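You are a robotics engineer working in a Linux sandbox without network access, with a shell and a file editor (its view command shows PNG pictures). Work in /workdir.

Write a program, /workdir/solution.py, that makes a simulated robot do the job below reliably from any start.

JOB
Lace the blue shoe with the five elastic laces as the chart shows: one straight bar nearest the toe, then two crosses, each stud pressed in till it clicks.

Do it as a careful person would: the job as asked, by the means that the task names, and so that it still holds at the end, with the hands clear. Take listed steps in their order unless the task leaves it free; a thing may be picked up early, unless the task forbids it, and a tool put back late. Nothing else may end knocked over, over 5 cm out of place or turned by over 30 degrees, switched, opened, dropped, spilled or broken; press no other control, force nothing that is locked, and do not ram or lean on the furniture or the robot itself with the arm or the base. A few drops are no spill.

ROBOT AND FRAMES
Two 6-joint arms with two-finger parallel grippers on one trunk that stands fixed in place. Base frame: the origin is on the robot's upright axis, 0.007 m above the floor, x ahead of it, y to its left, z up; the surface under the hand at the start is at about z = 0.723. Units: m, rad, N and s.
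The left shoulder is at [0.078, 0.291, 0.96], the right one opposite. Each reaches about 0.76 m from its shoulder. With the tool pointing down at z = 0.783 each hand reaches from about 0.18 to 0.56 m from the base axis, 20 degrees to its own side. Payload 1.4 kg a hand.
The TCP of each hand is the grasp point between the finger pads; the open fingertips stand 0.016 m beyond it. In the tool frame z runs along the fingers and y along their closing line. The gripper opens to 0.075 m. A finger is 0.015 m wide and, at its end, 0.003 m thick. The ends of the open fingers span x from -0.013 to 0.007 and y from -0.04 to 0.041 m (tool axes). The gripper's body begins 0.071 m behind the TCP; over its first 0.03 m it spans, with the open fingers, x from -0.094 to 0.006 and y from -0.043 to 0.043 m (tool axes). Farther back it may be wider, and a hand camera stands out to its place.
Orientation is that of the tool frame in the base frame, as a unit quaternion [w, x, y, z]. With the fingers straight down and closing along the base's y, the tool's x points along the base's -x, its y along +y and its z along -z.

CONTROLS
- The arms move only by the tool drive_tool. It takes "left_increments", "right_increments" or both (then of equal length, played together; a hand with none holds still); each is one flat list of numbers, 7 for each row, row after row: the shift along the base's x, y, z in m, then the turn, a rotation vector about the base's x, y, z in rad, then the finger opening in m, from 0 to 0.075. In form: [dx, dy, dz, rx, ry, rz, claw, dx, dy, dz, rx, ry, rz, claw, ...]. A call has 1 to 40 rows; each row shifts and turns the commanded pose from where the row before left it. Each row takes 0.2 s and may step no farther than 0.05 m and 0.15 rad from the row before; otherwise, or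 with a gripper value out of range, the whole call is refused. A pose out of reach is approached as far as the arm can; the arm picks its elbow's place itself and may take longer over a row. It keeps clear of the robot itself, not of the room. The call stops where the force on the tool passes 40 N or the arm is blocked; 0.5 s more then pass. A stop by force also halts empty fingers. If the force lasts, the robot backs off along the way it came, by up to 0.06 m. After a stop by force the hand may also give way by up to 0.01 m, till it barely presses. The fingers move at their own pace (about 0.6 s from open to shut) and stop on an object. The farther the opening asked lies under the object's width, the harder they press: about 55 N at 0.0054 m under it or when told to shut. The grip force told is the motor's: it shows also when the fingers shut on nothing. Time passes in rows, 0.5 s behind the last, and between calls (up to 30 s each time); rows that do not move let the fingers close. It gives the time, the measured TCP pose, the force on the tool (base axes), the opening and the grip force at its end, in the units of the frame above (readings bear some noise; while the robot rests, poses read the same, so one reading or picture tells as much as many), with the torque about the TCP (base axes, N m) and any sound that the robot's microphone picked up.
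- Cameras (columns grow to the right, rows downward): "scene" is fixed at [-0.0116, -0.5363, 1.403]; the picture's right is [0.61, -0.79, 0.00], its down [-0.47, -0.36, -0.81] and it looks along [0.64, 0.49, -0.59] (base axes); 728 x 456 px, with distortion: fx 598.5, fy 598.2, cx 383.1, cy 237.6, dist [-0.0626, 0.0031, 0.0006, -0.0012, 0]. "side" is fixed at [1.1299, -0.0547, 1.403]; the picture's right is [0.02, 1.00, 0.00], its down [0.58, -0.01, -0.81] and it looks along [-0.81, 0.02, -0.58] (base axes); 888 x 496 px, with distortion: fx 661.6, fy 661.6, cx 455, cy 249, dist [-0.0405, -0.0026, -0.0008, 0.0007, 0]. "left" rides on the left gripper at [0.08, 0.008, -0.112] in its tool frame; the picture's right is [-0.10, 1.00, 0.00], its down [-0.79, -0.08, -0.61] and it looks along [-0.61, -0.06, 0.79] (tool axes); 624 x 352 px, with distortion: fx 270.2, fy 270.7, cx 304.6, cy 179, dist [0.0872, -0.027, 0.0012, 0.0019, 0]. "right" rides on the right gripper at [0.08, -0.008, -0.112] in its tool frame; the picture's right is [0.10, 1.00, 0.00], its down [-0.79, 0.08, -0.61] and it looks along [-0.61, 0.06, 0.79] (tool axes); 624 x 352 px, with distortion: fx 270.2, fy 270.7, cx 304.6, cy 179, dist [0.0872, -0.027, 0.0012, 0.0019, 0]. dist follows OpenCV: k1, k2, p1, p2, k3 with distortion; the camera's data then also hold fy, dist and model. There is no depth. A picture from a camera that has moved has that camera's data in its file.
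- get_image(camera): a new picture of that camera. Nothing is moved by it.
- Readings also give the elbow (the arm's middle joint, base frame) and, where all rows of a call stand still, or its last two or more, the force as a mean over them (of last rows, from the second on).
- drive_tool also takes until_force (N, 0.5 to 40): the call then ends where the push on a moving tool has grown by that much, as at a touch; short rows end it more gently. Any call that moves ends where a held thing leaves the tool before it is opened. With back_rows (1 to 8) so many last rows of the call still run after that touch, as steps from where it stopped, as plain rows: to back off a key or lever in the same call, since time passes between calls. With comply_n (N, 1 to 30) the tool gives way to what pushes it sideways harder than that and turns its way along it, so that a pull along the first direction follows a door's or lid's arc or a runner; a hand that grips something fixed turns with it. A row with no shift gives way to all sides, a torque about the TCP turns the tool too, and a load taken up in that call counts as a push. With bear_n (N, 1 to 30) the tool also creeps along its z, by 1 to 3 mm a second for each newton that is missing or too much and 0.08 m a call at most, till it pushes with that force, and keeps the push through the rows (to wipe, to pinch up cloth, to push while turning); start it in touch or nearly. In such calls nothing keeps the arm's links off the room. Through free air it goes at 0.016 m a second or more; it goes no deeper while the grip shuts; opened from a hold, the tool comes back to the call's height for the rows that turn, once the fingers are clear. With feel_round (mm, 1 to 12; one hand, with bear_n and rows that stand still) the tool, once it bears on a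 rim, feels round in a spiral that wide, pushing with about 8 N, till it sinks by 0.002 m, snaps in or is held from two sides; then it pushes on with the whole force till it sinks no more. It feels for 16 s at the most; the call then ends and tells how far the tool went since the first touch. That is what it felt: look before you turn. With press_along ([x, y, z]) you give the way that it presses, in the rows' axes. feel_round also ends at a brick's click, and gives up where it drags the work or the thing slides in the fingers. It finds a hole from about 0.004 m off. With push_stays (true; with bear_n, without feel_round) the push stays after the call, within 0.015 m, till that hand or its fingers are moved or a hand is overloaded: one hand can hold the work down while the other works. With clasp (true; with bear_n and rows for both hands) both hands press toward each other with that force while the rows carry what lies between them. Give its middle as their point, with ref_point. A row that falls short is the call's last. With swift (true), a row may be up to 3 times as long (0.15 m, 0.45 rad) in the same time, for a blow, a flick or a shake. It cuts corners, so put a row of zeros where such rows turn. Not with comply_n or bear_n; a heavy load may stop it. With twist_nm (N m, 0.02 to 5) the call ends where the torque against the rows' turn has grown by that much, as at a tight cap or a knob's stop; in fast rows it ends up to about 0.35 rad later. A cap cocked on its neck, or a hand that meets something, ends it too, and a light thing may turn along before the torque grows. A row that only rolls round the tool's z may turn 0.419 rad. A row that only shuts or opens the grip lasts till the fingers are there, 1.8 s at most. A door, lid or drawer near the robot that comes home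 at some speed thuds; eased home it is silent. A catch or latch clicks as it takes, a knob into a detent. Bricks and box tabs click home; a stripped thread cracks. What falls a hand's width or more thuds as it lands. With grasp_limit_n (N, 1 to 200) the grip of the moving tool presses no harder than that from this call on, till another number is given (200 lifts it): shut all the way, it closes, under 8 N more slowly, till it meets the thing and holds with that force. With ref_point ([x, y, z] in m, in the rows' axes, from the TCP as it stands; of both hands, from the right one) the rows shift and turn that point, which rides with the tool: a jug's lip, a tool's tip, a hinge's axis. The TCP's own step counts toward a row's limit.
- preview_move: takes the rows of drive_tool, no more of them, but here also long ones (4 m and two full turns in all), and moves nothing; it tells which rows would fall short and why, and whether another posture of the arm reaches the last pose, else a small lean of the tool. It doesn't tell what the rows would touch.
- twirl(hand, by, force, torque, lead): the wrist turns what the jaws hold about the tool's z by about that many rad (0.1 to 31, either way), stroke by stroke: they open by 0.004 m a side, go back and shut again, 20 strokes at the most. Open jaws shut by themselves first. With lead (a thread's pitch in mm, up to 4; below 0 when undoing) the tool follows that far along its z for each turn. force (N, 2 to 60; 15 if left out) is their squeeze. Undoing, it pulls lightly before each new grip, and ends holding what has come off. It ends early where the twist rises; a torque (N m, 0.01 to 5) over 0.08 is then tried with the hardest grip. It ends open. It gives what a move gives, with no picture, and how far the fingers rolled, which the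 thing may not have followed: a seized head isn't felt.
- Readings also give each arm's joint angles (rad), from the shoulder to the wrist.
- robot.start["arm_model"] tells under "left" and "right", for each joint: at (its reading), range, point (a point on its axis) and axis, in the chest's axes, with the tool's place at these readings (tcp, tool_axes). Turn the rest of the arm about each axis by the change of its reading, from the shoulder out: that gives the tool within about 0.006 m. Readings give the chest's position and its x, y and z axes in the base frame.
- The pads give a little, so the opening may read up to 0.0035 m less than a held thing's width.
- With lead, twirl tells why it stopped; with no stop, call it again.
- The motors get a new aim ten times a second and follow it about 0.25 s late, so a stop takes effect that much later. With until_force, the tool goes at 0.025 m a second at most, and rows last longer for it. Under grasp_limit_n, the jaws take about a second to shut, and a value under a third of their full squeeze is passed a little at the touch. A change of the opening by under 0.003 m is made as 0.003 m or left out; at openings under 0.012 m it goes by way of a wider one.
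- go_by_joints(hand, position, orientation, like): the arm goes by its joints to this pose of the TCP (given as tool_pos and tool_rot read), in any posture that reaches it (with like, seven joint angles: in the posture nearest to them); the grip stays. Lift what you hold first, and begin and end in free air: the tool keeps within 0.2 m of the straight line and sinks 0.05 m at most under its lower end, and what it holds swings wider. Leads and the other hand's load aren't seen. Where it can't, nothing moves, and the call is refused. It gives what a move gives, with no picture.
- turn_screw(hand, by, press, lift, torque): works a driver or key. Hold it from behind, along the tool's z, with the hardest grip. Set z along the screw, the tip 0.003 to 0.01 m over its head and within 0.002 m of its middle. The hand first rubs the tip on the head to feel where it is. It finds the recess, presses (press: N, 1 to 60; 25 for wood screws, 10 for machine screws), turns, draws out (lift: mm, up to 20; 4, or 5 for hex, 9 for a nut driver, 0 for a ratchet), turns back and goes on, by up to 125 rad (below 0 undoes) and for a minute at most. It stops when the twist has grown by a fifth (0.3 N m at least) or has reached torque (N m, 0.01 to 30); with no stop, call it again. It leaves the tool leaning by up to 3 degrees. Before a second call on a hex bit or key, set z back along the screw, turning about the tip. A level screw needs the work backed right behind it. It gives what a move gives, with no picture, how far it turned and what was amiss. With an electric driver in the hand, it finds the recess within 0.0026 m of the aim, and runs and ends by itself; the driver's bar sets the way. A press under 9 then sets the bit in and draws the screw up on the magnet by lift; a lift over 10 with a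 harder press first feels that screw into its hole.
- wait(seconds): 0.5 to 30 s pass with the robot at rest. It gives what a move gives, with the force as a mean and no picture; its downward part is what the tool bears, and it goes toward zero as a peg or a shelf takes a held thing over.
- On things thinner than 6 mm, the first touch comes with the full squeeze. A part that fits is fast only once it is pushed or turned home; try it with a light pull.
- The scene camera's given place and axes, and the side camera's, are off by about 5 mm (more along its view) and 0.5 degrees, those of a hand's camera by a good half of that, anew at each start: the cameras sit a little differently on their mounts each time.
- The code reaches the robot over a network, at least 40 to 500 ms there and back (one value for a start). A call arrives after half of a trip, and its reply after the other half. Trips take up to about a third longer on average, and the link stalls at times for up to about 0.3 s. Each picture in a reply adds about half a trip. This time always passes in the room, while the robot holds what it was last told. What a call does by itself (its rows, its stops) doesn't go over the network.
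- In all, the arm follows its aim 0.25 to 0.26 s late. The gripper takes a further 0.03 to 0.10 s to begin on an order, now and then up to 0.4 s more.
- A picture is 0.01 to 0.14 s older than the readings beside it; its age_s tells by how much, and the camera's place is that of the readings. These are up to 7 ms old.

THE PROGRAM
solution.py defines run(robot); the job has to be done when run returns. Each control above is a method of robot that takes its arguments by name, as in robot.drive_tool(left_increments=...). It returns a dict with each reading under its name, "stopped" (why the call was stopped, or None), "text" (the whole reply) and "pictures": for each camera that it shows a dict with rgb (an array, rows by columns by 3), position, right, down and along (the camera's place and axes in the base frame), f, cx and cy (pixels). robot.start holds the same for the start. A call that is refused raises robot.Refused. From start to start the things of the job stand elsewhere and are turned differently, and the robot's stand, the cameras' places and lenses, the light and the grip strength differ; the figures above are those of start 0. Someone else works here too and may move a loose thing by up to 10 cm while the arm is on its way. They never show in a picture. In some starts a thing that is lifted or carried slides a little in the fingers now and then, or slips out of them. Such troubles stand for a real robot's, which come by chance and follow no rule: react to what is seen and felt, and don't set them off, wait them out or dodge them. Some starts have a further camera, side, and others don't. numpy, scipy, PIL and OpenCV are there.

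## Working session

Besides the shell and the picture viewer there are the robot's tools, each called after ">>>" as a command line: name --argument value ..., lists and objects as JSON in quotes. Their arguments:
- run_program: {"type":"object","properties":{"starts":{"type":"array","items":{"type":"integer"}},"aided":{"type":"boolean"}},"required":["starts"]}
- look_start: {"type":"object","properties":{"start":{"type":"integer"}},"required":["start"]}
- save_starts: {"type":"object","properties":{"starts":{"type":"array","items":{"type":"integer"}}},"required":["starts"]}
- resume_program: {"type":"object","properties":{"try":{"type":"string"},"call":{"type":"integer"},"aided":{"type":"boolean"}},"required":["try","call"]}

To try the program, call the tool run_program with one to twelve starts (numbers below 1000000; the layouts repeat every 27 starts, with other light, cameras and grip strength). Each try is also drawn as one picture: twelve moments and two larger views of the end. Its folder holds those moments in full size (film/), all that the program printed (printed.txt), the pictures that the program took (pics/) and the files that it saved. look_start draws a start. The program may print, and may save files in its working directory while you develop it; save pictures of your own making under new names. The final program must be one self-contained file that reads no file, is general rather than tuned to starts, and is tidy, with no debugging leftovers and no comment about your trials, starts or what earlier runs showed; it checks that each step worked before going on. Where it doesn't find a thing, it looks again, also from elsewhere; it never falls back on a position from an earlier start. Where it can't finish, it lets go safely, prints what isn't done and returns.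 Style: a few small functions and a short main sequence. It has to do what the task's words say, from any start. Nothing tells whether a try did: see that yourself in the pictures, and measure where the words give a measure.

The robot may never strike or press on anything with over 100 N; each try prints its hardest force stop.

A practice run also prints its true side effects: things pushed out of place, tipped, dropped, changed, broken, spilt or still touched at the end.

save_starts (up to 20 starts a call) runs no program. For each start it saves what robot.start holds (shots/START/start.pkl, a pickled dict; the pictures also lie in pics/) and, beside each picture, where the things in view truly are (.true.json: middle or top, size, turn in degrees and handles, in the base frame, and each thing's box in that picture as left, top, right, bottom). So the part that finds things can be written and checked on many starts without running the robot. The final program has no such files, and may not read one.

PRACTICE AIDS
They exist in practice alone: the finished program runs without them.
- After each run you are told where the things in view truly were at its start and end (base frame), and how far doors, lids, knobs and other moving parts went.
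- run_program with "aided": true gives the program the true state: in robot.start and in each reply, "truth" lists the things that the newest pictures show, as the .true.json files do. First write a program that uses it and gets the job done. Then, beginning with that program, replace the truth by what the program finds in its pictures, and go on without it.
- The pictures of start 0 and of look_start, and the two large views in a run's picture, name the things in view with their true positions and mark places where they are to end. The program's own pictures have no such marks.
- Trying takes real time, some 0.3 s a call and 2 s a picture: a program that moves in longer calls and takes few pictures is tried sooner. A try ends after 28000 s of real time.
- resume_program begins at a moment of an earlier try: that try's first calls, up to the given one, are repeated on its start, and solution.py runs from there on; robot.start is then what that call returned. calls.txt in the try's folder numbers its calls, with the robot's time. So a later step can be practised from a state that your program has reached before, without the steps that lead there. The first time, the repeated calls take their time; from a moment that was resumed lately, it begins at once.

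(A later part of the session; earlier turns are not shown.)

```bash
cd /workdir && cat src/c_shoe.py src/d_stud.py
```

```text
# ---------------------------------------------------------------- the studs and the shoe

# Stud frame: origin in the middle of the head, z along the peg, x along the cord.
HEAD_RADIUS, HEAD_HALF, BEVEL = 6 * MM, 5.3 * MM, 0.8 * MM
PEG_RADIUS, PEG_TIP = 1.9 * MM, np.array([0, 0, 11]) * MM
CORD_RADIUS, CORD_LEVEL, LACE_LENGTH = 1.7 * MM, 2.5 * MM, 62 * MM
HEAD_POINTS = np.vstack([circle(HEAD_RADIUS, 12) + UP * z for z in (-HEAD_HALF, 0, HEAD_HALF)])
STUD_POINTS = np.r_[HEAD_POINTS, [PEG_TIP]]

# Shoe frame: origin at the root of the tongue, x toward the heel, z up. Eyelets 0 to 4 run
# from the toe to the heel on the side of -y, and 5 to 9 face them.
EYELET_PLACES = MM * np.array([(8.77, 21.75, 12.45), (24.21, 21.60, 20.68), (39.48, 21.23, 29.20),
                               (54.80, 20.31, 37.47), (71.70, 21.65, 39.99)])
EYELET_NORMALS = np.array([(-0.43, 0.12, 0.89), (-0.48, 0.20, 0.85), (-0.48, 0.30, 0.83),
                           (-0.37, 0.50, 0.79), (-0.26, 0.70, 0.66)])
EYELET_PLACES, EYELET_NORMALS = (np.r_[half * [1, -1, 1], half] for half in (EYELET_PLACES, EYELET_NORMALS))

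# The chart: a bar 0-5, a cross 2-6 and 1-7, a cross 4-8 and 3-9.
LACING = np.array([0, 5, 2, 6, 1, 7, 4, 8, 3, 9])
PARTNERS = [5, 7, 6, 9, 8, 0, 2, 1, 4, 3]
EYELETS = Pose(EYELET_PLACES, axes(-EYELET_NORMALS, EYELET_PLACES[PARTNERS] - EYELET_PLACES))
SEATED_STUDS = EYELETS @ Pose(-UP * HEAD_HALF)
RING_RADIUS = 4.4 * MM
INSTEP = np.array([42, 0, 27]) * MM
SOLE_BELOW_SHOE, TABLE_BELOW_SHOE = 58 * MM, 79 * MM

# The upper: at each x, its distance from a line 25 mm under the origin, every 10 degrees from the top down.
UPPER_X = MM * np.array([-78, -62, -40, -20, 0, 10, 25, 40, 55, 70, 85, 100, 130, 175, 200])
UPPER_RADIUS = MM * np.array([
    [1, 1, 1, 1, 2, 2, 3, 4, 5, 8],
    [20, 20, 20, 21, 22, 24, 25, 27, 29, 30],
    [28, 29, 30, 31, 32, 35, 37, 38, 39, 40],
    [32, 33, 34, 35, 37, 40, 42, 44, 44, 44],
    [36, 36, 38, 39, 41, 44, 46, 47, 47, 46],
    [40, 41, 42, 44, 45, 46, 47, 47, 47, 46],
    [49, 49, 50, 51, 51, 50, 48, 47, 47, 46],
    [57, 58, 58, 57, 55, 51, 48, 46, 45, 44],
    [67, 67, 65, 60, 56, 51, 48, 45, 42, 41],
    [75, 74, 68, 61, 55, 51, 47, 44, 42, 40],
    [85, 85, 73, 62, 54, 49, 46, 43, 40, 39],
    [83, 85, 79, 64, 53, 47, 44, 41, 38, 37],
    [79, 81, 80, 70, 53, 47, 42, 38, 36, 34],
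    [95, 95, 85, 66, 53, 47, 41, 37, 34, 32],
    [1, 1, 1, 1, 2, 2, 3, 4, 5, 8]])
UPPER_STEEPNESS = np.sqrt(1 + np.gradient(UPPER_RADIUS, UPPER_X, axis=0).clip(-1, 1) ** 2
                          + np.gradient(np.log(UPPER_RADIUS), 10 * DEG, axis=1).clip(-2, 0.5) ** 2)


def shoe_distance(points):
    """Distance of points (shoe frame) from the shoe and the board that holds it."""
    x, y, z = np.moveaxis(points, -1, 0)
    where = [np.interp(x, UPPER_X, range(len(UPPER_X))), np.arctan2(abs(y), z + 0.025) / (10 * DEG)]
    radius, steepness = (map_coordinates(table, where, order=1, mode="nearest")
                         for table in (UPPER_RADIUS, UPPER_STEEPNESS))
    beyond = x - x.clip(UPPER_X[0], UPPER_X[-1])
    upper = (np.sqrt(y ** 2 + (z + 0.025) ** 2 + beyond ** 2) - radius) / steepness
    board = np.maximum.reduce([z + 0.038, abs(y) - 0.085, abs(x - 0.06) - 0.18])
    return np.minimum(upper, board)


def facing(view, shoe, eyelets, least):
    placed = shoe @ EYELETS
    return [e for e in eyelets if unit(placed.p[e] - view.pose.p) @ placed.z[e] > least]


def ring_candidates(view, shoe, eyelets, span):
    """Bright rings within `span` pixels of where each eyelet is expected: (number, column, row)."""
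    pad = span + 40
    image = np.pad(blur(np.log(view.rgb[..., :2].min(-1) + 15), 0.5), pad, mode="edge")
    found = []
    for e in facing(view, shoe, eyelets, 0.35):
        eyelet = shoe @ EYELETS[e]
        middle = view.project(eyelet.p)
        if (middle < 0).any() or (middle > view.rgb.shape[1::-1]).any():
            continue
        ring, cloth = (np.array([image[v - span:v + span + 1, u - span:u + span + 1]
                                 for u, v in view.project(eyelet(circle(r, 12))).round().astype(int) + pad])
                       for r in (3.5 * MM, 5.8 * MM))
        score = blur(np.sort(np.minimum(ring - cloth, 0.7), axis=0)[:10].mean(0), 0.8)
        peaks = np.argwhere((score == cv2.dilate(score, np.ones((7, 7)))) & (score > 0.22))
        found += [(e, *(middle + peak[::-1] - span)) for peak in peaks]
    return found


def ring_centre(view, eyelet, pixel):
    """The centre of a ring to a fraction of a pixel, or None where its rim is not clear."""
    rim = view.project(eyelet(circle(RING_RADIUS, 24))) - view.project(eyelet.p)
    normals = unit((np.roll(rim, -1, 0) - np.roll(rim, 1, 0))[:, ::-1] * [1, -1])
    normals *= np.sign(dot(normals, rim))[:, None]
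    left, top = np.maximum(pixel.astype(int) - 20, 0)
    patch = view.rgb[top:top + 41, left:left + 41]
    if min(patch.shape[:2]) < 10:
        return None
    pixel = pixel - (left, top)
    for span in (2, 1.3):
        seen, slope = edges(-patch[..., 0], pixel + rim, normals, span)
        outside = pixel + rim + 2 * normals
        clear = (slope > 6) & (sample(patch[..., 2], outside) > 1.2 * sample(patch[..., 0], outside))
        if clear.sum() < 16:
            return None
        A, b = np.c_[normals, np.ones(24)][clear], dot(seen - pixel - rim, normals)[clear]
        change = np.linalg.lstsq(A, b, rcond=None)[0]
        pixel = pixel + change[:2]
    return pixel + (left, top) if np.std(A @ change - b) < 0.45 else None


def agreeing(marks, expected, span):
    """Of marks (number, column, row), those that are off their expected pixels in the same way: {number: pixel}."""
    if not marks:
        return {}
    number, pixel = np.array(marks)[:, 0].astype(int), np.array(marks)[:, 1:]
    shift = pixel - expected[number]
    apart = norm(shift[:, None] - shift) / (2.5 + span / 6)
    best = (np.exp(-apart ** 2).sum(1) - 0.5 * norm(shift) / span).argmax()
    return {int(number[k]): pixel[k] for k in np.argsort(-apart[best]) if apart[best, k] < 1.3}


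def find_eyelets(view, shoe, eyelets, span):
    """The eyelets that show near their expected places: {number: pixel}."""
    rough = agreeing(ring_candidates(view, shoe, eyelets, span), view.project(shoe(EYELETS.p)), span)
    found = {e: ring_centre(view, shoe @ EYELETS[e], pixel) for e, pixel in rough.items()}
    return {e: pixel for e, pixel in found.items() if pixel is not None}


# ---------------------------------------------------------------- studs in pictures

ZOOM = 3


class Patch:
    """A part of a picture as two maps: the distance to anything orange, and to an edge of it."""

    def __init__(self, view, point, reach):
        self.view, self.size = view, view.pixel_size(point)
        half = int(reach / self.size) + 1
        self.corner = view.project(point).round() - half
        rgb = cv2.getRectSubPix(view.rgb, (2 * half + 1,) * 2, tuple(self.corner + half))
        rgb = blur(cv2.resize(rgb, None, fx=ZOOM, fy=ZOOM, interpolation=cv2.INTER_CUBIC), 1.6)
        self.to_orange = self.distances(warm(rgb))
        lines = cv2.Canny(rgb.clip(0, 255).astype(np.uint8), 10, 20, L2gradient=True) > 0
        self.to_edge = blur(self.distances(lines & (self.to_orange < self.size)), 0.7)

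    def distances(self, mask):
        return cv2.distanceTransform((~mask).astype(np.uint8), cv2.DIST_L2, 5).clip(0, 999) * self.size / ZOOM

    def lookup(self, points):
        pixels = (self.view.project(points) - self.corner + 0.5) * ZOOM - 0.5
        pixels = pixels.clip(0, len(self.to_edge) - 1)
        return sample(self.to_edge, pixels), sample(self.to_orange, pixels, 0)


def stud_outline(stud, eye):
    """Points on the edges of studs as seen from `eye`, and the weight of each as evidence."""
    sight = unit(stud.p - eye)
    along = dot(sight, stud.z)[..., None]
    across, facing_eye = np.sqrt(1 - along ** 2), Pose(stud.p, axes(stud.z, -np.sign(along) * sight))
    arc = (circle(HEAD_RADIUS - BEVEL, 18) + UP * (HEAD_HALF - BEVEL))[np.arange(-4, 5)]
    sides = grid([0], [BEVEL - HEAD_RADIUS, HEAD_RADIUS - BEVEL], [-3 * MM, 0, 3 * MM])
    head = facing_eye(np.r_[arc, -arc, sides])
    rims = np.r_[arc * [1, 1, -1], arc * [-1, 1, 1]] * 1.11

    def aside(points):
        offset = points - stud.p[..., None, :]
        return offset - sight[..., None, :] * dot(offset, sight[..., None, :])[..., None]

    peg = np.r_[grid([0], [-PEG_RADIUS, PEG_RADIUS], [7 * MM, 8.7 * MM]), [PEG_TIP] * 2]
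    cord = stud(grid(MM * np.array([8, 10, 12]), [0], [CORD_LEVEL]))
    flank = CORD_RADIUS * unit(np.cross(stud.x, sight))[..., None, :]
    cord_shows = 0.7 * np.clip(norm(aside(cord)) / MM - 7, 0, 1)
    peg_shows = np.clip(((peg[:, 2] - HEAD_HALF) * across - HEAD_RADIUS * abs(along)) / MM - 0.5, 0, 1)
    apart = np.minimum(3 * across, 1)
    inner = 0.5 * apart * np.minimum(3 * abs(along), 1) * np.ones(9)
    weights = [np.ones(18) + 0 * along, apart * np.ones(6), inner * (along > 0), inner * (along < 0),
               peg_shows, cord_shows, cord_shows]
    points = [head + BEVEL * unit(aside(head)), facing_eye(np.r_[rims, peg]), cord + flank, cord - flank]
    return np.concatenate(points, -2), np.concatenate(weights, -1)


def stud_score(stud, patches, shows=lambda points: 1, strict=1.5):
    """How well studs in these poses match the pictures; about 1 for a stud in plain view."""
    total = 0
    for patch in patches:
        points, weights = stud_outline(stud, patch.view.pose.p)
        to_edge, to_orange = patch.lookup(points)
        match = 1.2 / (1 + (to_edge / (0.6 * MM)) ** 2) - 0.2 - np.clip(to_orange / MM - 0.5, 0, strict)
        total = total + dot(match, weights * shows(points)) / 26
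    return total / len(patches)


def fit_stud(views, guess, shift, spin, **options):
    """The stud's pose within about `shift` and `spin` (along its own axes) of the guess, and its score."""
    patches = [Patch(view, guess.p, 0.02 + 2 * np.max(shift)) for view in views]
    spread = np.r_[shift * np.ones(3), spin * np.ones(3)]

    def placed(x):
        return guess @ Pose().nudged(x * spread)

    def score(x):
        return stud_score(placed(x), patches, **options) - 0.01 * dot(x, x)

    x, _ = anneal(score, np.random.default_rng(0).normal(size=(4000, 6)), 0.4)
    return placed(x), stud_score(placed(x), patches, **options)


def refind(view, stud, least=0.2):
    """The stud shifted across the line of sight to where the picture shows it."""
    steps = np.arange(-5, 5.1, 0.25) * MM
    tries = stud + grid(steps, steps, [0]) @ axes(stud.p - view.pose.p, view.pose.x).T
    scores = stud_score(tries, [Patch(view, stud.p, 0.025)], strict=0.3)
    best = np.argmax(scores - (norm(tries.p - stud.p) / 0.012) ** 2)
    note_draw(view, tries[best])
    note("refind", (tries.p[best] - stud.p) @ view.pose.R * 1e3, scores[best])
    if scores[best] < least:
        raise Trouble("the stud is not where it was")
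    return tries[best]


def spots(views, places, known=(), least=0.25):
    """Up to four places where the pictures agree on a stud's head other than the known ones, the clearest first."""
    total = 0
    for view in views:
        r, g, b = np.moveaxis(blur(view.rgb, 1), -1, 0)
        image, hidden = np.clip(np.minimum(r - g, 2 * (g - b)) / (r + 30), 0, 1), np.zeros(r.shape)
        for head in known:
            cv2.fillConvexPoly(hidden, cv2.convexHull(view.project(head).round().astype(np.int32)), 1)
        pixels, size = view.project(places)[:, None], view.pixel_size(places)[:, None, None]
        inner, outer = (pixels + circle(radius, 12)[:, :2] / size for radius in (4.8 * MM, 8.5 * MM))
        filled = np.sort(sample(image, inner, 0), 1)[:, :4].mean(1)
        around = np.sort(sample(image * (1 - hidden), outer, 0), 1)[:, 3:9].mean(1)
        total += np.sqrt(np.maximum(filled - around, 0)) * (1 - 0.6 * sample(hidden, inner, 0).mean(1)) / len(views)
    found = []
    while total.max() > least and len(found) < 4:
        note("spot", places[total.argmax()] * 1e3, total.max())
        found.append(places[total.argmax()])
        total[norm(places - found[-1]) < 0.012] = 0
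    return found


def find_stud(views, near):
    """The pose of a stud that lies any way round near a place, and its score."""
    patches = [Patch(view, near, 0.025) for view in views]
    tips = np.repeat(sphere(300), 8, 0)
    tries = Pose(near, axes(tips, np.random.default_rng(0).normal(size=tips.shape)))
    scores, found = stud_score(tries, patches), []
    for _ in range(8):
        guess = tries[scores.argmax()]
        scores[tips @ guess.z > 0.75] = -np.inf
        found.append(fit_stud(views, guess, 1.5 * MM, [0.35, 0.35, 1.5]))
    note("find_stud", [(s.z.round(1).tolist(), round(float(c), 2)) for s, c in sorted(found, key=lambda f: -f[1])[:5]])
    return max(found, key=lambda pair: pair[1] - 0.04 * pair[0].z @ UP)
```

```bash
cd /workdir && cat src/e_find.py src/f_plan.py
```

```text
# ---------------------------------------------------------------- finding the shoe and the holder

# Holder frame: origin amid the studs' heads, x along the laces. Lace k has the studs k and k + 5.
HOLDER_STUDS = Pose(grid([-0.031, 0.031], 0.042 * np.arange(-2, 3), [0]),
                    axes(-UP, np.repeat([AHEAD, -AHEAD], 5, 0)))
TABLE_BELOW_HOLDER = 20 * MM
TABLE_ABOUT = 0.73


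def blue(rgb):
    r, g, b = np.moveaxis(rgb, -1, 0)
    return (b > 1.15 * r) & (b > 1.05 * g)


def grey(rgb):
    r, g, b = np.moveaxis(rgb, -1, 0)
    return (rgb.max(-1) < 135) & (g < 1.1 * np.maximum(r, b)) & (np.ptp(rgb, axis=-1) < 0.4 * g)


def warm(rgb):
    r, g, b = np.moveaxis(rgb, -1, 0)
    return (r > 1.15 * g + 3) & (r > 1.5 * b + 4)


def orange(rgb):
    r, g, b = np.moveaxis(rgb, -1, 0)
    return warm(rgb) & (g > 1.3 * b)


def shoe_looks():
    """Points of the shoe on its board, each with the colour test that it should pass (+1) or fail (-1)."""
    angle = np.arange(10) * 10 * DEG
    half = np.stack(np.broadcast_arrays(UPPER_X[:, None], UPPER_RADIUS * np.sin(angle),
                                        UPPER_RADIUS * np.cos(angle) - 0.025), -1)[1:-1, 1::3].reshape(-1, 3)
    along = np.linspace(-0.09, 0.21, 9)
    return [(np.r_[half, half * [1, -1, 1]], blue, 1), (grid(along, [-0.072, 0.072], [-0.058]), warm, 1),
            (grid(along, [-0.125, 0.125], [-0.079]), blue, -1), (grid(along, [-0.125, 0.125], [-0.079]), warm, -1)]


def holder_looks(laces):
    """The same for the holder with these laces in it."""
    across = HOLDER_STUDS.p[laces, 1]
    between = grid([-0.04, 0, 0.03], 0.042 * np.array([-2.4, -1.5, -0.5, 0.5, 1.5, 2.4]), [-0.006])
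    return [(grid([-0.034, -0.028, 0.028, 0.034], np.r_[across - 0.003, across + 0.003], [0]), orange, 1),
            (between, grey, 0.7), (between, warm, -0.5), (grid([-0.08], [-0.08, 0, 0.08], [-0.02]), grey, -0.2),
            (grid([-0.03, 0.03], [-0.135, 0.135], [-0.02]), grey, -0.3)]


def find_thing(views, looks, level, leeway=0.06):
    """The pose on the table that best gives a thing its looks in the pictures, and how well the best one fits."""
    maps = [[blur(test(view.rgb), 1.2) for _, test, _ in looks] for view in views]

    def placed(x):
        return slid(Pose([0, 0, level]), x)

    def matches(x):
        return np.maximum(0, [sum(weight * sample(image, view.project(placed(x)(points)), 0).mean(-1)
                                  for image, (points, _, weight) in zip(images, looks))
                              for view, images in zip(views, maps)])

    tries = grid(np.arange(0.25, 0.8, 0.008), np.arange(-0.6, 0.6, 0.008), [0], np.arange(-1, 1.01, 0.125))
    x, _ = anneal(lambda x: (matches(x) ** 2).sum(0) - (x[:, 2] / leeway) ** 2, tries,
                  [0.006, 0.006, leeway / 15, 0.06])
    return placed(x), matches(x).max()


def find_heads(view, holder, studs, span):
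    """The holder's studs that show near their expected places: {number: pixel}."""
    thickness = cv2.distanceTransform(warm(blur(view.rgb, 0.6)).astype(np.uint8), cv2.DIST_L2, 5) - 0.8
    thickness *= thickness > 0.7 * cv2.dilate(thickness, np.ones((15, 15)))
    places, found = holder(HOLDER_STUDS.p), []
    for k in studs:
        cores = thickness * view.pixel_size(places[k]) > 4.3 * MM
        centres = cv2.connectedComponentsWithStats(cores.astype(np.uint8))[3][1:]
        found += [(k, *centre) for centre in centres if norm(centre - view.project(places[k])) < span]
    return agreeing(found, view.project(places), span)


# ---------------------------------------------------------------- planning moves

OPENING = 20 * MM


class Job:
    """What is known of the work."""

    def __init__(self, robot):
        self.robot = robot
        self.left, self.right = Arm(robot, "left"), Arm(robot, "right")
        self.shoe = self.holder = None
        self.stock = list(range(5))  # the laces in the holder
        self.order = LACING.tolist()
        self.seated = []  # the eyelets with a stud in them
        self.astray = None  # where a lace between holder and shoe was last known to be
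        self.regrips = 0  # how often the present stud has been given up for a new grip

    @property
    def to_do(self):
        return [e for e in self.order if e not in self.seated]

    @property
    def tethered(self):
        """Whether the present lace has one stud in the shoe already."""
        return PARTNERS[self.to_do[0]] in self.seated

    def other(self, arm):
        return self.left if arm is self.right else self.right

    def ground(self, points):
        """Distance of points from the table, the shoe and the holder."""
        x, y, z = np.moveaxis(self.holder.inverse()(points), -1, 0)
        holder = np.maximum.reduce([abs(x) - 0.055, abs(y) - 0.11, z + 0.006])
        return np.minimum.reduce([shoe_distance(self.shoe.inverse()(points)), holder, z + TABLE_BELOW_HOLDER])

    def studs(self):
        """The poses of the studs in the shoe and in the holder."""
        seated = self.shoe @ SEATED_STUDS[self.seated]
        stock = self.holder @ HOLDER_STUDS[self.stock + [k + 5 for k in self.stock]]
        return Pose(np.r_[seated.p, stock.p], np.r_[seated.R, stock.R])

    def from_studs(self, points):
        """Distance of points from the heads of those studs."""
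        local = self.studs().inverse()(points.reshape(-1, 3))
        apart = np.maximum(norm(local[..., :2]) - HEAD_RADIUS, abs(local[..., 2]) - HEAD_HALF)
        return apart.min(0, initial=1).reshape(points.shape[:-1])

    def clearance(self, points):
        return np.minimum(self.ground(points), self.from_studs(points))

    def in_sight(self, view, place):
        return self.clearance(place + np.outer(np.arange(0.008, 0.06, 0.002), unit(view.pose.p - place))).min() > -MM


def strain(job, arm, tools, opening, sunk=0, other=None):
    """How awkward tool poses are: near 0 when well in reach and clear of everything, over 1 when not.

    `sunk` is how far the ground is known to lie under its model here, `other` where the other hand will be.
    """
    spare = arm.solve(tools)[1]
    tools, shape = tools[spare > 0], hand_points(opening)
    points, from_tips = tools(shape), norm(shape - FINGERTIP)
    other_hand = cKDTree((other or job.other(arm).pose)(hand_points(job.other(arm).width)))
    heads = tools.inverse()(job.studs()(HEAD_POINTS).reshape(-1, 3))
    gaps = [(job.ground(points) + sunk - 0.06 * from_tips).min(-1),
            np.c_[finger_distance(heads, opening), job.from_studs(points[:, shape[:, 2] > 0.01])].min(-1),
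            (other_hand.query(points, distance_upper_bound=0.1)[0] - 0.02 - 0.15 * from_tips).min(-1) / 6]
    cost = np.full(len(spare), np.inf)
    cost[spare > 0] = np.exp(-np.array(gaps) / (1.2 * MM)).sum(0)
    return cost + np.exp(-abs(spare) / 0.1) + 4 * np.exp(-abs(spare) / 0.025)


def best_of(costs, what):
    note("   best", what, np.min(costs))
    if np.min(costs) > 6:
        raise Trouble(f"there is no room {what}")
    return np.argmin(costs)


def travel(job, arm, goal, step=0.035, sunk=0):
    """Take the fingertips to the goal, straight or in as low an arc as keeps the hand clear."""
    q, spare = arm.solve(goal)
    if spare < 0:
        raise Trouble(f"the {arm.side} hand cannot reach there")
    start, shift = arm.pose(FINGERTIP), goal(FINGERTIP) - arm.pose(FINGERTIP)
    paths, costs = [], []
    for arc in (0, 0.006, 0.015, 0.03, 0.06, 0.1):
        count = int(1.5 * max((norm(shift) + arc) / step, norm(q - arm.q) / 0.16)) + 2
        t = np.sin(np.linspace(0, np.pi / 2, count + 1)[1:, None]) ** 2
        R = arm.true_pose(arm.q + (q - arm.q) * t).R
        path = arm.solve(pointing(start + shift * t + UP * arc * np.sin(np.pi * t) ** 0.7, R))[0]
        paths.append(np.vstack([path[:-1].clip(arm.low + 0.04, arm.high - 0.04), q]))
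        tools = arm.true_pose(paths[-1][:-1])
        scraping = arm.held is not None and job.clearance((tools @ arm.held)(STUD_POINTS)).min() + sunk < MM
        costs.append(strain(job, arm, tools, max(arm.width, arm.claw), sunk).max() + 8 * arc + 0.2 * scraping)
    arm.follow(paths[best_of(np.array(costs) / 3, f"for the {arm.side} hand to get there")])


def peek(job, arm, target, way, gap, roll=0):
    """A picture of a target `gap` beyond the fingertips, looking as nearly along `way` as the arm can.

    The camera keeps to the side of the arm's base, turned by `roll`.
    """
    side = turn(UP * roll) @ unit((arm.base - target) * [1, 1, 0]) - UP
    ways = sphere(1500)
    ways = np.repeat(ways[np.argsort(-ways @ way)[:250]], 5, 0)
    rolls = np.tile([-1, -0.5, 0, 0.5, 1], 250)
    R = axes(ways, side) @ turn(UP * rolls[:, None]) @ axes(SIGHT, AHEAD).T
    tools = pointing(target - gap * ways, R)
    rise = np.min([(job.ground(target - far * ways) - job.ground(target[None])) / far for far in (0.02, 0.06)], 0)
    cost = 10 * (1 - ways @ unit(way)) + 0.2 * rolls ** 2 + 10 * np.maximum(0.3 - rise, 0)
    travel(job, arm, tools[best_of(cost + strain(job, arm, tools, arm.claw, -8 * MM), "to look")])
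    return arm.look()


def all_grasps():
    """Ways to hold a stud, as its pose in the tool frame; the fingertips keep off its cord and its underside."""
    spin, tilt, shallow = grid(np.arange(0, 360, 15) * DEG, np.r_[-90:95:5, 110:270:20] * DEG, [0, 1]).T
    R, slant = turn(-LEFT * tilt[:, None]) @ turn(UP * spin[:, None]), abs(np.sin(tilt))
    over_cord = abs(np.sin(spin)) > 0.55
    depth = np.where(over_cord, 0.3 - 1.5 * slant ** 2, 2 - 3.2 * slant) - shallow * (1.3 + 2 * slant)
    return Pose(FINGERTIP + MM * (np.outer(1 - 3 * slant ** 4, UP) - depth[:, None] * R[..., 2]), R)


GRASPS = all_grasps()
PLAIN_GRASP = Pose(FINGERTIP, axes(UP, LEFT))
SQUARE = np.r_[[np.zeros(3)], circle(6 * DEG, 4)]
ASKEW = np.vstack([circle(lean * DEG, 8) for lean in (20, 32, 45, 58)])


def flimsiness(grasp):
    """How much of a stud's head the fingers leave uncovered: 0 for a full grip, about 1 for a shallow one."""
    return np.maximum(dot(grasp.p - FINGERTIP, grasp.z) / MM - 0.7, 0) / 1.5


def best_seat(job, grasp, leans):
    """The handiest of these leans for a held stud with its peg in the next eyelet: its cost and the stud's pose."""
    hole = job.shoe @ EYELETS[job.to_do[0]]
    spins = np.repeat(np.arange(-60, 61, 15) * DEG, len(leans))
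    leans = np.tile(leans, (9, 1))
    tips = Pose(UP * MM * (5.7 - 7 * norm(leans))[:, None], turn(leans) @ turn(UP * spins[:, None]))
    studs = hole @ tips @ Pose(-PEG_TIP)
    costs = (strain(job, job.right, studs @ grasp.inverse(), 15 * MM, 2 * MM) + spins ** 2
             + 0.8 * norm(leans) + 2 * np.maximum(norm(leans) - 0.56, 0)
             + np.exp(-job.from_studs(studs(HEAD_POINTS)).min(1) / MM - 1))
    return costs.min(), studs[costs.argmin()]


def plan_seat(job, grasp):
    """How to bring a held stud into the next eyelet: the cost, its pose, and whether it can be pressed home so.

    If not, it is only stood askew in the eyelet, to be gripped anew.
    """
    cost, stud = best_seat(job, grasp, SQUARE)
    cost += grasp.z[0] ** 2 + 8 * (1 - grasp.z[2]) ** 2 + 0.15 * flimsiness(grasp)
    bother = 0.8 + 0.4 * job.regrips
    if job.tethered and cost > bother:
        detour, askew = best_seat(job, grasp, ASKEW)
        if min(bother, 2.5) + detour < cost:
            return min(bother, 2.5) + detour, askew, False
    return cost, stud, True


def meeting_places(job, taker):
    """Poses in which a stud may dangle for this hand to take it, the handiest first."""
    pegs = grid([0.1, 0.7, 1.6], [taker.sign], [-0.1])
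    return Pose([0.45, 0.2 * taker.sign, job.holder.p[2] + 0.155], axes(pegs, UP))


def plan_meeting(job, giver, held, grasp):
    """How to hold a lace out for the other hand's grasp: the cost, the dangling stud's pose and the giver's."""
    taker = job.other(giver)
    dangling = meeting_places(job, taker)
    bends = np.vstack([circle(bend, 24) for bend in (0.1, 0.6, 1.1, 1.5)])
    lifts = UP * (LACE_LENGTH - 0.004 * norm(bends)[:, None] ** 2) - 0.01 * np.cross(UP, bends)
    tools = Pose(dangling.p[:, None] + lifts, turn(bends) @ axes(dangling.z * [1, 1, 0], -UP)[:, None]) @ held.inverse()
    costs = np.array([strain(job, giver, tools[k], 0.03, other=taking) + 0.5 * (1 + tools.z[k] @ taking.z)
                      + strain(job, taker, taking + np.outer([0, -0.05], taking.z), OPENING, other=Pose()).sum()
                      + 0.5 * abs(bends @ dangling.z[k]) + 0.8 * (k > 0)
                      for k, taking in enumerate(dangling @ grasp.inverse())])
    k, bend = np.unravel_index(costs.argmin(), costs.shape)
    return costs.min(), dangling[k], tools[k, bend]


def onward_cost(job, arm, grasp):
    """How awkward it is to go on with a stud in this grasp: to seat it, or else to pass it on or put it down."""
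    if arm is job.left:
        return plan_meeting(job, arm, grasp, PLAIN_GRASP)[0] / 2
    cost = plan_seat(job, grasp)[0]
    if job.tethered or cost < 2.5:
        return min(cost, 4)
    return min(cost, 2.5 + plan_meeting(job, arm, grasp, PLAIN_GRASP)[0] / 2)


def choose_grasp(job, arm, costs):
    """The grasp that is best for both taking a stud, at these costs, and going on with it."""
    totals = np.full(len(costs), np.inf)
    for k in np.argsort(costs):
        if costs[k] < min(totals.min(), 6):
            totals[k] = costs[k] + 0.1 * flimsiness(GRASPS[k]) + onward_cost(job, arm, GRASPS[k])
    return GRASPS[best_of(0.8 * totals, "to take hold of the stud")]


def way_back(job, arm, tool, sunk=0):
    """The clearest direction between the finger pads in which to come to a tool pose or leave it."""
    angles = np.arange(-60, 61, 15) * DEG
    ways = turn(tool.y * angles[:, None]) @ -tool.z
    costs = sum(strain(job, arm, tool + far * ways, max(arm.claw, arm.width), sunk) for far in (0.005, 0.015, 0.035))
    return ways[np.argmin(costs + 0.02 * angles ** 2)]
```

```bash
cd /workdir && cat src/g_survey.py src/h_skills.py src/i_main.py
```

```text
# ---------------------------------------------------------------- measuring the work

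ARM_ERRORS = [0.002, 0.012, 0.009, 0.045, 0.025, 0.04] + [0.5 * MM] * 3 + [0.004] * 3 + [0.003, 0.005]


def calibrate_arm(arm, thing, marks, sightings):
    """Fit the arm's errors and a level thing's pose to sightings of its marks: (view, {mark: pixel})."""
    def misses(x):
        arm.set_errors(x[4:])
        cameras = arm.true_pose(np.array([view.q for view, _ in sightings])) @ arm.mount
        points = slid(thing, x[:4])(marks)
        return np.vstack([view.at(cameras[k]).project(points[list(found)]) - list(found.values())
                          for k, (view, found) in enumerate(sightings)])

    x = fit(lambda x: misses(x) / 2.5, [0.05, 0.05, 0.03, 0.3] + ARM_ERRORS)
    note("calibrated", arm.side, x * 1e3, len(misses(x)), np.median(norm(misses(x))))
    return slid(thing, x[:4]), np.median(norm(misses(x)))


def park(job, arm):
    out = turn(UP * 0.15 * arm.sign) @ AHEAD
    travel(job, arm, Pose(arm.base + 0.29 * out - 0.02 * UP, axes(0.45 * out - UP, -out)))
    arm.anchor()


def find_work(job):
    """Find the shoe and the holder roughly, and set both hand cameras right."""
    views = [View(picture) for picture in job.robot.start["pictures"].values()]
    job.shoe, _ = find_thing(views, shoe_looks(), TABLE_ABOUT + TABLE_BELOW_SHOE)
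    job.holder, _ = find_thing(views, holder_looks(job.stock), TABLE_ABOUT + TABLE_BELOW_HOLDER)
    for arm in (job.left, job.right):
        park(job, arm)
    for arm in (job.left, job.right):
        for aside in (0.05, 0, 0.1, -0.05):
            bare = np.array([0.38, -arm.sign * aside, TABLE_ABOUT])
            if calibrate_camera(arm, peek(job, arm, bare, 0.6 * unit(bare - arm.base) - UP, 0.09)):
                break
        else:
            raise Trouble(f"the {arm.side} camera does not show its fingers clearly")
        park(job, arm)


def survey_shoe(job):
    """Look at the eyelets from all sides, which gives both the shoe's pose and the right arm's errors."""
    arm, sightings, miss = job.right, [], np.inf
    ways = [(0.7, 0, 0), (0.5, -0.5, 0), (1.2, -0.6, 0.5), (2.2, 0, 0), (1.2, 0.6, -0.5), (0.7, 0.6, 0.2),
            (0.4, 0.6, 1.2), (0.1, 0, 0.6), (1.8, 0.8, 0.6), (1.8, -0.8, -0.6), (0.3, 0.5, -1), (0.4, -0.6, -1.2)]
    for ahead, aside, roll in ways * 2:
        view = peek(job, arm, job.shoe(INSTEP), job.shoe.R @ [ahead, aside, -1], 0.05 if sightings else 0.085, roll)
        found = find_eyelets(view, job.shoe, range(10), 22 if sightings else 60)
        note("survey", sorted(found))
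        if len(found) >= 4 and (sightings or {0, 4} <= {e % 5 for e in found}):
            sightings.append((view, found))
            job.shoe, miss = calibrate_arm(arm, job.shoe, EYELETS.p, sightings)
        if len(sightings) >= len(ways) and miss < 1:
            return
    raise Trouble("the eyelets cannot be made out")


def holder_view(job, arm, steep=1, aside=0, roll=0, gap=0.11):
    """A picture of the holder, aimed at its far edge so that the fingers hide none of it."""
    out = unit((job.holder.p - arm.base) * [1, 1, 0])
    return peek(job, arm, job.holder.p + 0.05 * out, out + aside * np.cross(UP, out) - steep * UP, gap, roll)


def survey_holder(job):
    """Look at the laces from several sides, which gives both the holder's pose and the left arm's errors."""
    arm, sightings = job.left, []
    for steep, aside, roll in [(0.8, 0, 0), (0.8, -0.5, 0.5), (0.45, 0, 0), (0.8, 0.5, -0.5), (1.3, 0, 0)]:
        view = holder_view(job, arm, steep, aside, roll, 0.11 if sightings else 0.15)
        if not sightings:
            job.holder, _ = find_thing([view], holder_looks(job.stock), job.holder.p[2])
        found = find_heads(view, job.holder, list(range(10)), 22)
        note("survey", sorted(found))
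        if len(found) >= 5:
            sightings.append((view, found))
            job.holder, _ = calibrate_arm(arm, job.holder, HOLDER_STUDS.p, sightings)
    park(job, arm)


def find_again(job, view, thing, looks):
    """Where a thing that has been moved stands now, from this view and that of the scene camera."""
    scene = View(job.robot.get_image(camera="scene")["pictures"]["scene"])
    return find_thing([view, scene], looks, thing.p[2], 0.1 * MM)[0]


def check_holder(job):
    """See where the holder stands now; gives the laces in it that show."""
    for steep in (0.6, 0.9, 0.45, 0.7):
        view = holder_view(job, job.left if job.holder.p[1] > -0.17 else job.right, steep)
        found = find_heads(view, job.holder, job.stock + [k + 5 for k in job.stock], 22)
        holder = realign(view, job.holder, HOLDER_STUDS.p, found, [0.02, 0.02, 0.2 * MM, 0.2])
        note("holder", holder.p * 1e3, sorted(found), job.stock)
        if len(found) > 1.3 * len(job.stock):
            job.holder = holder
            return [k for k in job.stock if k in found]
        job.holder = find_again(job, view, job.holder, holder_looks(job.stock))
    raise Trouble("the laces in the holder cannot be made out")


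def align_shoe(job, view, shoe, span):
    """The shoe slid to where a picture shows its empty eyelets and seated studs, and those of each that show."""
    rings, heads = find_eyelets(view, shoe, range(10), span), {}
    for e in set(job.seated) - set(rings):
        with suppress(Trouble):
            heads[10 + e] = view.project(refind(view, shoe @ SEATED_STUDS[e], 0.4).p)
    marks = np.r_[EYELETS.p, SEATED_STUDS.p]
    return realign(view, shoe, marks, rings | heads, [0.01, 0.01, 0.1 * MM, 0.03]), rings, heads


def check_shoe(job):
    """See where the shoe stands now, and make sure that no eyelet that has clicked is empty."""
    job.right.claw = 0.075
    for ahead, span in [(0.6, 14), (0.9, 25), (0.5, 25), (0.7, 25)]:
        view = peek(job, job.right, job.shoe(INSTEP), job.shoe.R @ [ahead, 0, -1], 0.045)
        shoe, rings, heads = align_shoe(job, view, align_shoe(job, view, job.shoe, span)[0], 8)
        if len(rings) + len(heads) >= 6:
            break
        if span > 14:
            job.shoe = find_again(job, view, job.shoe, shoe_looks())
    else:
        raise Trouble("the shoe cannot be made out")
    note("shoe", sorted(rings), sorted(heads), job.shoe.R.T @ (shoe(INSTEP) - job.shoe(INSTEP)) * 1e3, rotvec(shoe.R @ job.shoe.R.T)[2] / DEG, norm(view.project(shoe(np.r_[EYELETS.p, SEATED_STUDS.p][list(rings | heads)])) - list((rings | heads).values())))
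    job.shoe = shoe
    if set(rings) & set(job.seated):
        job.seated, job.astray = [e for e in job.seated if e not in rings], job.shoe(INSTEP)
        raise Trouble("a stud has come out again")


def resting_places(job, near, reach):
    """Places within reach of a point where a loose stud's head may lie."""
    places = near + grid(*[np.linspace(-reach, reach, 90)] * 3)
    places = places[norm(places - near) < reach]
    places = places[abs(job.ground(places) - 0.009) < 0.011]
    return places[job.clearance(places) > np.minimum(job.ground(places) - MM, 3 * MM)]


def find_loose(job, arm, targets, places):
    """The pose of a stud that lies at one of these places, from views of all its sides, aimed at each target in turn."""
    arm.claw = 0.075
    for target, tilt in zip(targets, (1, 0.7, 1.3)):
        views = [peek(job, arm, target, job.shoe.R @ [ahead, aside, -tilt], 0.035)
                 for ahead, aside in [(0.4, 0), (0.6, 1.3), (2, 0), (0.6, -1.3)]]
        for place in spots(views, places, job.studs()(HEAD_POINTS)):
            clear = [view for view in views if job.in_sight(view, place)]
            stud, score = find_stud(clear if len(clear) > 1 else views, place)
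            note("loose", job.shoe.inverse()(stud.p) * 1e3, stud.z @ job.shoe.R, stud.x @ job.shoe.R, score)
            if score > 0.62 and job.from_studs(stud.p) > 4.5 * MM:
                note_loose(views, stud)
                return stud
    raise Trouble("the loose stud cannot be made out")


def find_dropped(job):
    """Look in ever wider circles for a lace that has slipped from a hand: the nearer arm and a stud's place."""
    for aside in [0, *circle(0.1, 5), *circle(0.2, 9)]:
        level = job.holder.p[2] + 0.03
        near = np.clip(job.astray + aside, [0.28, -0.55, level], [job.holder.p[0] - 0.03, 0.55, level])
        arm = job.left if near[1] > -0.08 else job.right
        park(job, job.other(arm))
        arm.claw = 0.015
        view = peek(job, arm, near, unit(near - arm.base) - 0.5 * UP, 0.12)
        found = spots([view], resting_places(job, near, 0.14), job.studs()(HEAD_POINTS), 0.45)
        if found:
            return arm, found[0]
    raise Trouble("the dropped lace is nowhere to be seen")


# ---------------------------------------------------------------- taking studs

def check_held(arm, view=None):
    """Make sure that the stud is between the fingers, and measure how it sits there."""
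    if not arm.holding:
        raise Trouble(f"the {arm.side} hand holds no stud")
    view = (view or arm.look()).at(arm.mount)
    across = np.cross(LEFT, SIGHT)
    slides = np.arange(-6, 6, 0.2) * MM
    tries = Pose(arm.held.p * [1, 0, 1] + slides[:, None] * across, axes(arm.held.z * [1, 0, 1], arm.held.x))
    scores = stud_score(tries, [Patch(view, arm.held.p, 0.022)],
                        lambda points: (abs(points[..., 1]) < 4.2 * MM) * (np.arange(54) < 48))
    seen = tries[np.argmax(scores - (slides / 0.015) ** 2)]
    note_draw(view, seen)
    note("held", seen.p * 1e3, seen.z, scores.max(), "moved", (seen.p - arm.held.p) @ across * 1e3)
    note_held(arm, seen)
    arm.held = seen


def close_on(job, arm, stud, grasp, sunk=0, opening=OPENING):
    """Bring the fingers round a stud, correct the aim by looking on the way, and grip it."""
    arm.claw = opening
    back = way_back(job, arm, stud @ grasp.inverse(), sunk)
    note("grasp", grasp.p * 1e3, grasp.z, grasp.x)
    travel(job, arm, stud @ grasp.inverse() + 0.035 * back, sunk=sunk)
    for far, within in ((0.013, 3 * MM), (0.005, 1.8 * MM)):
        arm.settle(stud @ grasp.inverse() + far * back, within)
        stud = refind(arm.look(), stud)
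    arm.settle(stud @ grasp.inverse(), 0.9 * MM)
    arm.held = arm.pose.inverse() @ stud
    arm.grip()
    check_held(arm)


def lift(job, arm):
    """Draw a lace straight up till it hangs free, and bring it nearer; the hand leans only as its reach demands."""
    out, leans = unit((arm.pose.p - arm.base) * [1, 1, 0]), np.linspace(-0.5, 0.5, 21)
    for shift in (0.015 * UP, 0.06 * UP, 0.05 * UP + 0.4 * (0.38 - arm.pose.p[0]) * AHEAD):
        tools = pointing(arm.pose(FINGERTIP) + shift, turn(np.outer(leans, np.cross(UP, out))) @ arm.pose.R)
        arm.move(tools[np.argmin(strain(job, arm, tools, arm.width, 3 * MM) + 3 * abs(leans))], norm(shift) / 4)


def let_go(job, arm):
    arm.release(max(arm.claw, min(arm.width + 5 * MM, 15 * MM)))
    arm.move(arm.pose + 0.025 * way_back(job, arm, arm.pose), 0.006)


def put_down(job, arm):
    """Lay the held lace on the bare table, drawing it out straight on the way down."""
    job.astray = np.array([0.38, 0, job.holder.p[2] - 0.006])
    out = unit(job.astray - arm.base)
    tool = pointing(job.astray, axes(out - 0.6 * UP, -out))
    travel(job, arm, tool + (0.07 * UP + 0.04 * AHEAD))
    arm.move(tool, 0.008)
    let_go(job, arm)


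def take_from_holder(job):
    """Lift the handiest lace out of the holder by one of its studs, with the left hand if it reaches."""
    laces = check_holder(job)
    studs = job.holder @ HOLDER_STUDS[laces]
    tools = studs[:, None] @ GRASPS.inverse()
    costs = np.array([[strain(job, arm, tools[k], OPENING, MM) + extra + norm(studs.p[k] - arm.base)
                       for k in range(len(laces))] for arm, extra in ((job.left, 0), (job.right, 2))])
    costs += 3 * norm(tools.z - unit(0.7 * job.holder.x - UP)) ** 2
    side, k, _ = np.unravel_index(best_of(costs, "at the holder"), costs.shape)
    arm = (job.left, job.right)[side]
    park(job, job.other(arm))
    close_on(job, arm, studs[k], choose_grasp(job, arm, costs[side, k] - costs.min()), MM)
    job.stock.remove(laces[k])
    job.astray = studs.p[k]
    lift(job, arm)


def find_dangling(job, arm, dangling, tool):
    """The pose of the dangling stud, from two views on either side of the hand's way to it."""
    arm.claw, views = 0.05, []
    for side in (-1, 1):
        steps = side * np.linspace(0, 0.05, 6)[:, None] * unit(np.cross(UP, tool.R @ SIGHT))
        tools = tool + (steps - 0.05 * tool.z)
        travel(job, arm, tools[best_of(strain(job, arm, tools, arm.claw) - 25 * norm(steps), "to look")])
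        views.append(arm.look())
    near = spots(views, dangling.p + grid(*[np.arange(-0.036, 0.036, 0.0015)] * 3))
    if not near:
        raise Trouble("the dangling stud cannot be made out")
    studs = [fit_stud([view], Pose(near[0], dangling.R), 2 * MM, [0.07, 0.04, 0.03])[0] for view in views]
    places = np.array([stud.p for stud in studs])
    note_draw(views[0], studs[0])
    note_draw(views[1], studs[1])
    note("dangling", (places - dangling.p).ravel() * 1e3, studs[0].z, studs[1].z)
    return Pose(meeting(places, unit(places - [view.pose.p for view in views])), axes(studs[0].z + studs[1].z, UP))


def hand_over(job, giver):
    """Hold a lace out by one stud, and let the other hand take the stud that dangles, its lower finger first."""
    taker = job.other(giver)
    tools = meeting_places(job, taker)[0] @ GRASPS.inverse()
    grasp = choose_grasp(job, taker, strain(job, taker, tools, OPENING, other=Pose()) + 1 - GRASPS.z[:, 2])
    cost, dangling, giving = plan_meeting(job, giver, giver.held, grasp)
    note("meeting", cost, dangling.z)
    if cost > 7:
        return put_down(job, giver)
    tool = dangling @ grasp.inverse()
    travel(job, giver, giving)
    check_held(giver)
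    stud = find_dangling(job, taker, dangling, tool)
    note("dangling", (stud.p - dangling.p) * 1e3)
    note_truth(stud.p, 0.08)
    tools = stud @ GRASPS.inverse()
    costs = strain(job, taker, tools, OPENING) + 0.2 * norm(rotvec(tools.R @ tool.R.T)) ** 2
    grasp = choose_grasp(job, taker, costs)
    close_on(job, taker, stud, grasp + -2 * MM * grasp.x * LEFT, opening=25 * MM)
    giver.release(0.03)
    park(job, giver)


def take_loose(job, arm, stud):
    sunk = max(-job.ground(stud(STUD_POINTS)).min(), -2 * MM)
    costs = strain(job, arm, stud @ GRASPS.inverse(), OPENING, sunk)
    close_on(job, arm, stud, choose_grasp(job, arm, costs), sunk)


def take_from_shoe(job):
    """Pick up the free stud of the lace whose other stud is in the shoe."""
    arm, anchor = job.right, EYELETS.p[PARTNERS[job.to_do[0]]]
    likely = job.shoe(anchor * [[1, -1.5, 1], [1, 0, 1], [1, 2, 0]])
    stud = find_loose(job, arm, likely, resting_places(job, job.shoe(anchor), 0.072))
    take_loose(job, arm, stud)
    ways = 0.01 * sphere(200)
    arm.move(arm.pose + ways[np.argmax(job.clearance(stud.p + ways) + 0.5 * ways @ (UP - 0.5 * stud.z))], 0.005)


def take_dropped(job):
    arm, place = find_dropped(job)
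    take_loose(job, arm, find_loose(job, arm, [place, place], resting_places(job, place, 0.03)))
    lift(job, arm)


# ---------------------------------------------------------------- pressing studs in

def pressing(arm, tools, forces):
    """Joint commands that make the held stud's tip push with these forces in these tool poses."""
    q = arm.solve(tools)[0]
    loads = np.c_[forces, np.cross(tools.R @ arm.held(PEG_TIP), forces)]
    return q + loads @ arm.jacobian(q[0] + arm.offset) / STIFFNESS


def press_in(job):
    """Press the held stud home from where it stands, harder and rocking it if need be; tells whether it has clicked.

    The push is aimed at the sole, so that it cannot tip the shoe.
    """
    arm = job.right
    stud, arm.clicked = arm.pose @ arm.held, False
    local = job.shoe.inverse() @ stud
    on_sole = local.p - local.z * (local.p[2] + SOLE_BELOW_SHOE) / local.z[2]
    way = unit(job.shoe(on_sole.clip([-1, -0.024, -1], [1, 0.024, 1])) - stud.p)
    stages = np.array([(0, 6), (0, 16), (0, 24), (0, 31), (0, 37), (0.12, 36), (-0.12, 36), (0.22, 36), (-0.22, 36)])
    with suppress(Trouble):
        for before, stage in zip(stages, stages[1:]):
            leans, forces = np.linspace(before, stage, 8).T[..., None]
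            tools = Pose(stud(PEG_TIP), turn(leans * arm.pose.y) @ stud.R) @ Pose(-PEG_TIP) @ arm.held.inverse()
            arm.drive(pressing(arm, tools, forces * way))
            gone = (stud.inverse() @ arm.pose @ arm.held)(PEG_TIP) - PEG_TIP
            note("pressed", stage, gone * 1e3)
            if arm.clicked or norm(gone - 5 * MM * UP) > 9 * MM:
                break
        arm.drive(np.linspace(arm.command, arm.q, 6)[1:])
    return arm.clicked


def lay_across(job, stud):
    """Lower a lace beyond the far row of eyelets; drawn across from there, its free stud tips up onto its peg."""
    arm, (x, y, _) = job.right, EYELETS.p[job.to_do[0]]
    across, heelward = -np.sign(y) * job.shoe.y, min(0.022, 0.074 - x)
    place = stud.p - 0.014 * stud.z + 0.052 * across + 0.03 * UP + heelward * (job.shoe.x + 0.5 * UP)
    leans = np.linspace(0.2, 1, 5)
    studs = Pose(place, axes(leans[:, None] * job.shoe.x - UP, across + (0.3 + 22 * heelward) * job.shoe.x))
    tools = studs @ arm.held.inverse()
    costs = strain(job, arm, tools, arm.width) + strain(job, arm, tools + 0.05 * UP, arm.width) + leans / 2
    tool = tools[costs.argmin()] if costs.min() < 6 else Pose(place, stud.R) @ arm.held.inverse()
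    note("lay", costs)
    travel(job, arm, tool + 0.05 * UP)
    arm.move(tool, 0.012)


def aim(job, stud):
    """Hold the stud short of this pose, where it leaves its eyelet in sight, and look: gives the eyelet's pose."""
    arm = job.right
    tool = stud @ arm.held.inverse() + -0.015 * stud.z
    aside = tool.R @ np.cross(SIGHT, LEFT)
    travel(job, arm, tool + np.clip(0.0135 + 0.02 * stud.z @ aside, 0, 0.013) * aside, 0.008, 2 * MM)
    view = arm.look()
    check_held(arm, view)
    found = find_eyelets(view, job.shoe, job.to_do, 10)
    shoe = realign(view, job.shoe, EYELETS.p, found, [2 * MM, 2 * MM, MM, 0.005])
    note("aim", job.to_do[0], sorted(found), (shoe.p - job.shoe.p) * 1e3, "cost", *np.insert(np.array(plan_seat(job, arm.held)[::2], object), 1, "home"), "turn", rotvec((job.shoe @ EYELETS[job.to_do[0]]).R.T @ stud.R) / DEG)
    return shoe @ EYELETS[job.to_do[0]]


def enter(arm, hole, R, slant):
    """Set the held stud's peg on the hole, again and again till the readings show it in the middle.

    With a slant of 1 it comes along the camera's line of sight, the one way in which its place is unsure.
    """
    tool = Pose(hole(MM * UP), R) @ Pose(-PEG_TIP) @ arm.held.inverse()
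    sight = tool.R @ SIGHT
    way = unit(hole.z + slant * (sight - hole.z * (sight @ hole.z)))
    for allowed in np.linspace(1.3, 2.5, 6) * MM:
        arm.settle(tool + -0.006 * way, 1.5 * MM)
        arm.move(tool + 0.006 * way, 0.002, free=False)
        off = arm.pose(FINGERTIP) - tool(FINGERTIP)
        note("entered", (off - way * (off @ way)) @ hole.R * 1e3, off @ way * 1e3)
        if norm(np.cross(off, way)) < allowed:
            break


def insert(job):
    """Bring the held stud into the next eyelet; tells whether it has clicked."""
    cost, stud, home = plan_seat(job, job.right.held)
    if cost > 5:
        raise Trouble("the stud cannot be brought to its eyelet in this grip")
    if not job.tethered:
        lay_across(job, stud)
    enter(job.right, aim(job, stud), stud.R, 0.9 * home)
    return home and press_in(job)


def seat(job):
    """Press the stud in the right hand into the next eyelet; if it will not go in, give it up for a new grip."""
    job.regrips += 1
    try:
        if insert(job):
            job.seated, job.astray, job.regrips = job.seated + job.to_do[:1], None, 0
    except Trouble as trouble:
        print(f"Taking a new grip: {trouble}.")
        note_trouble(job)
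    note_truth(job.right.pose(FINGERTIP), 0.012)
    if job.regrips and not job.tethered:
        check_held(job.right)
        lift(job, job.right)
        hand_over(job, job.right)
    else:
        let_go(job, job.right)
    check_shoe(job)


# ---------------------------------------------------------------- the job

def advance(job):
    """Take the next step that brings a stud into the next eyelet."""
    if job.right.holding:
        seat(job)
    elif job.left.holding:
        hand_over(job, job.left)
    elif job.tethered:
        take_from_shoe(job)
    elif job.astray is not None:
        take_dropped(job)
    else:
        take_from_holder(job)


def withdraw(job):
    """Take the empty hands out of the way, and note where one of them has lost a lace."""
    for arm in (job.left, job.right):
        arm.read(job.robot.wait(seconds=0.5))
        if not arm.holding:
            if arm.held is not None and job.astray is not None:
                job.astray = arm.pose(FINGERTIP)
            for step in (let_go, park):
                with suppress(Trouble, job.robot.Refused):
                    step(job, arm)


def give_up(job, trouble):
    print(f"Not done: {len(job.to_do)} of the 10 studs are not in the shoe, because {trouble}.")
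    for arm in (job.left, job.right):
        with suppress(Trouble, job.robot.Refused):
            if arm.holding:
                (let_go if job.tethered else put_down)(job, arm)


def lace(job):
    """Fill the eyelets one by one; each lace begins on the side that is farther from the right arm."""
    if job.shoe.inverse()(job.right.base)[1] < 0:
        job.order = ((LACING + 5) % 10).tolist()
    for _ in range(90):
        note_state(job)
        try:
            advance(job)
        except (Trouble, job.robot.Refused) as trouble:
            print(f"Trying again: {trouble}.")
            note_trouble(job)
            withdraw(job)
        if not job.to_do:
            return
    raise Trouble("too many steps went wrong")


def run(robot):
    job = Job(robot)
    note_resume(job)
    try:
        find_work(job)
        survey_holder(job)
        survey_shoe(job)
        lace(job)
        print("All ten studs have clicked home.")
    except (Trouble, robot.Refused) as trouble:
        give_up(job, trouble)
    withdraw(job)
```

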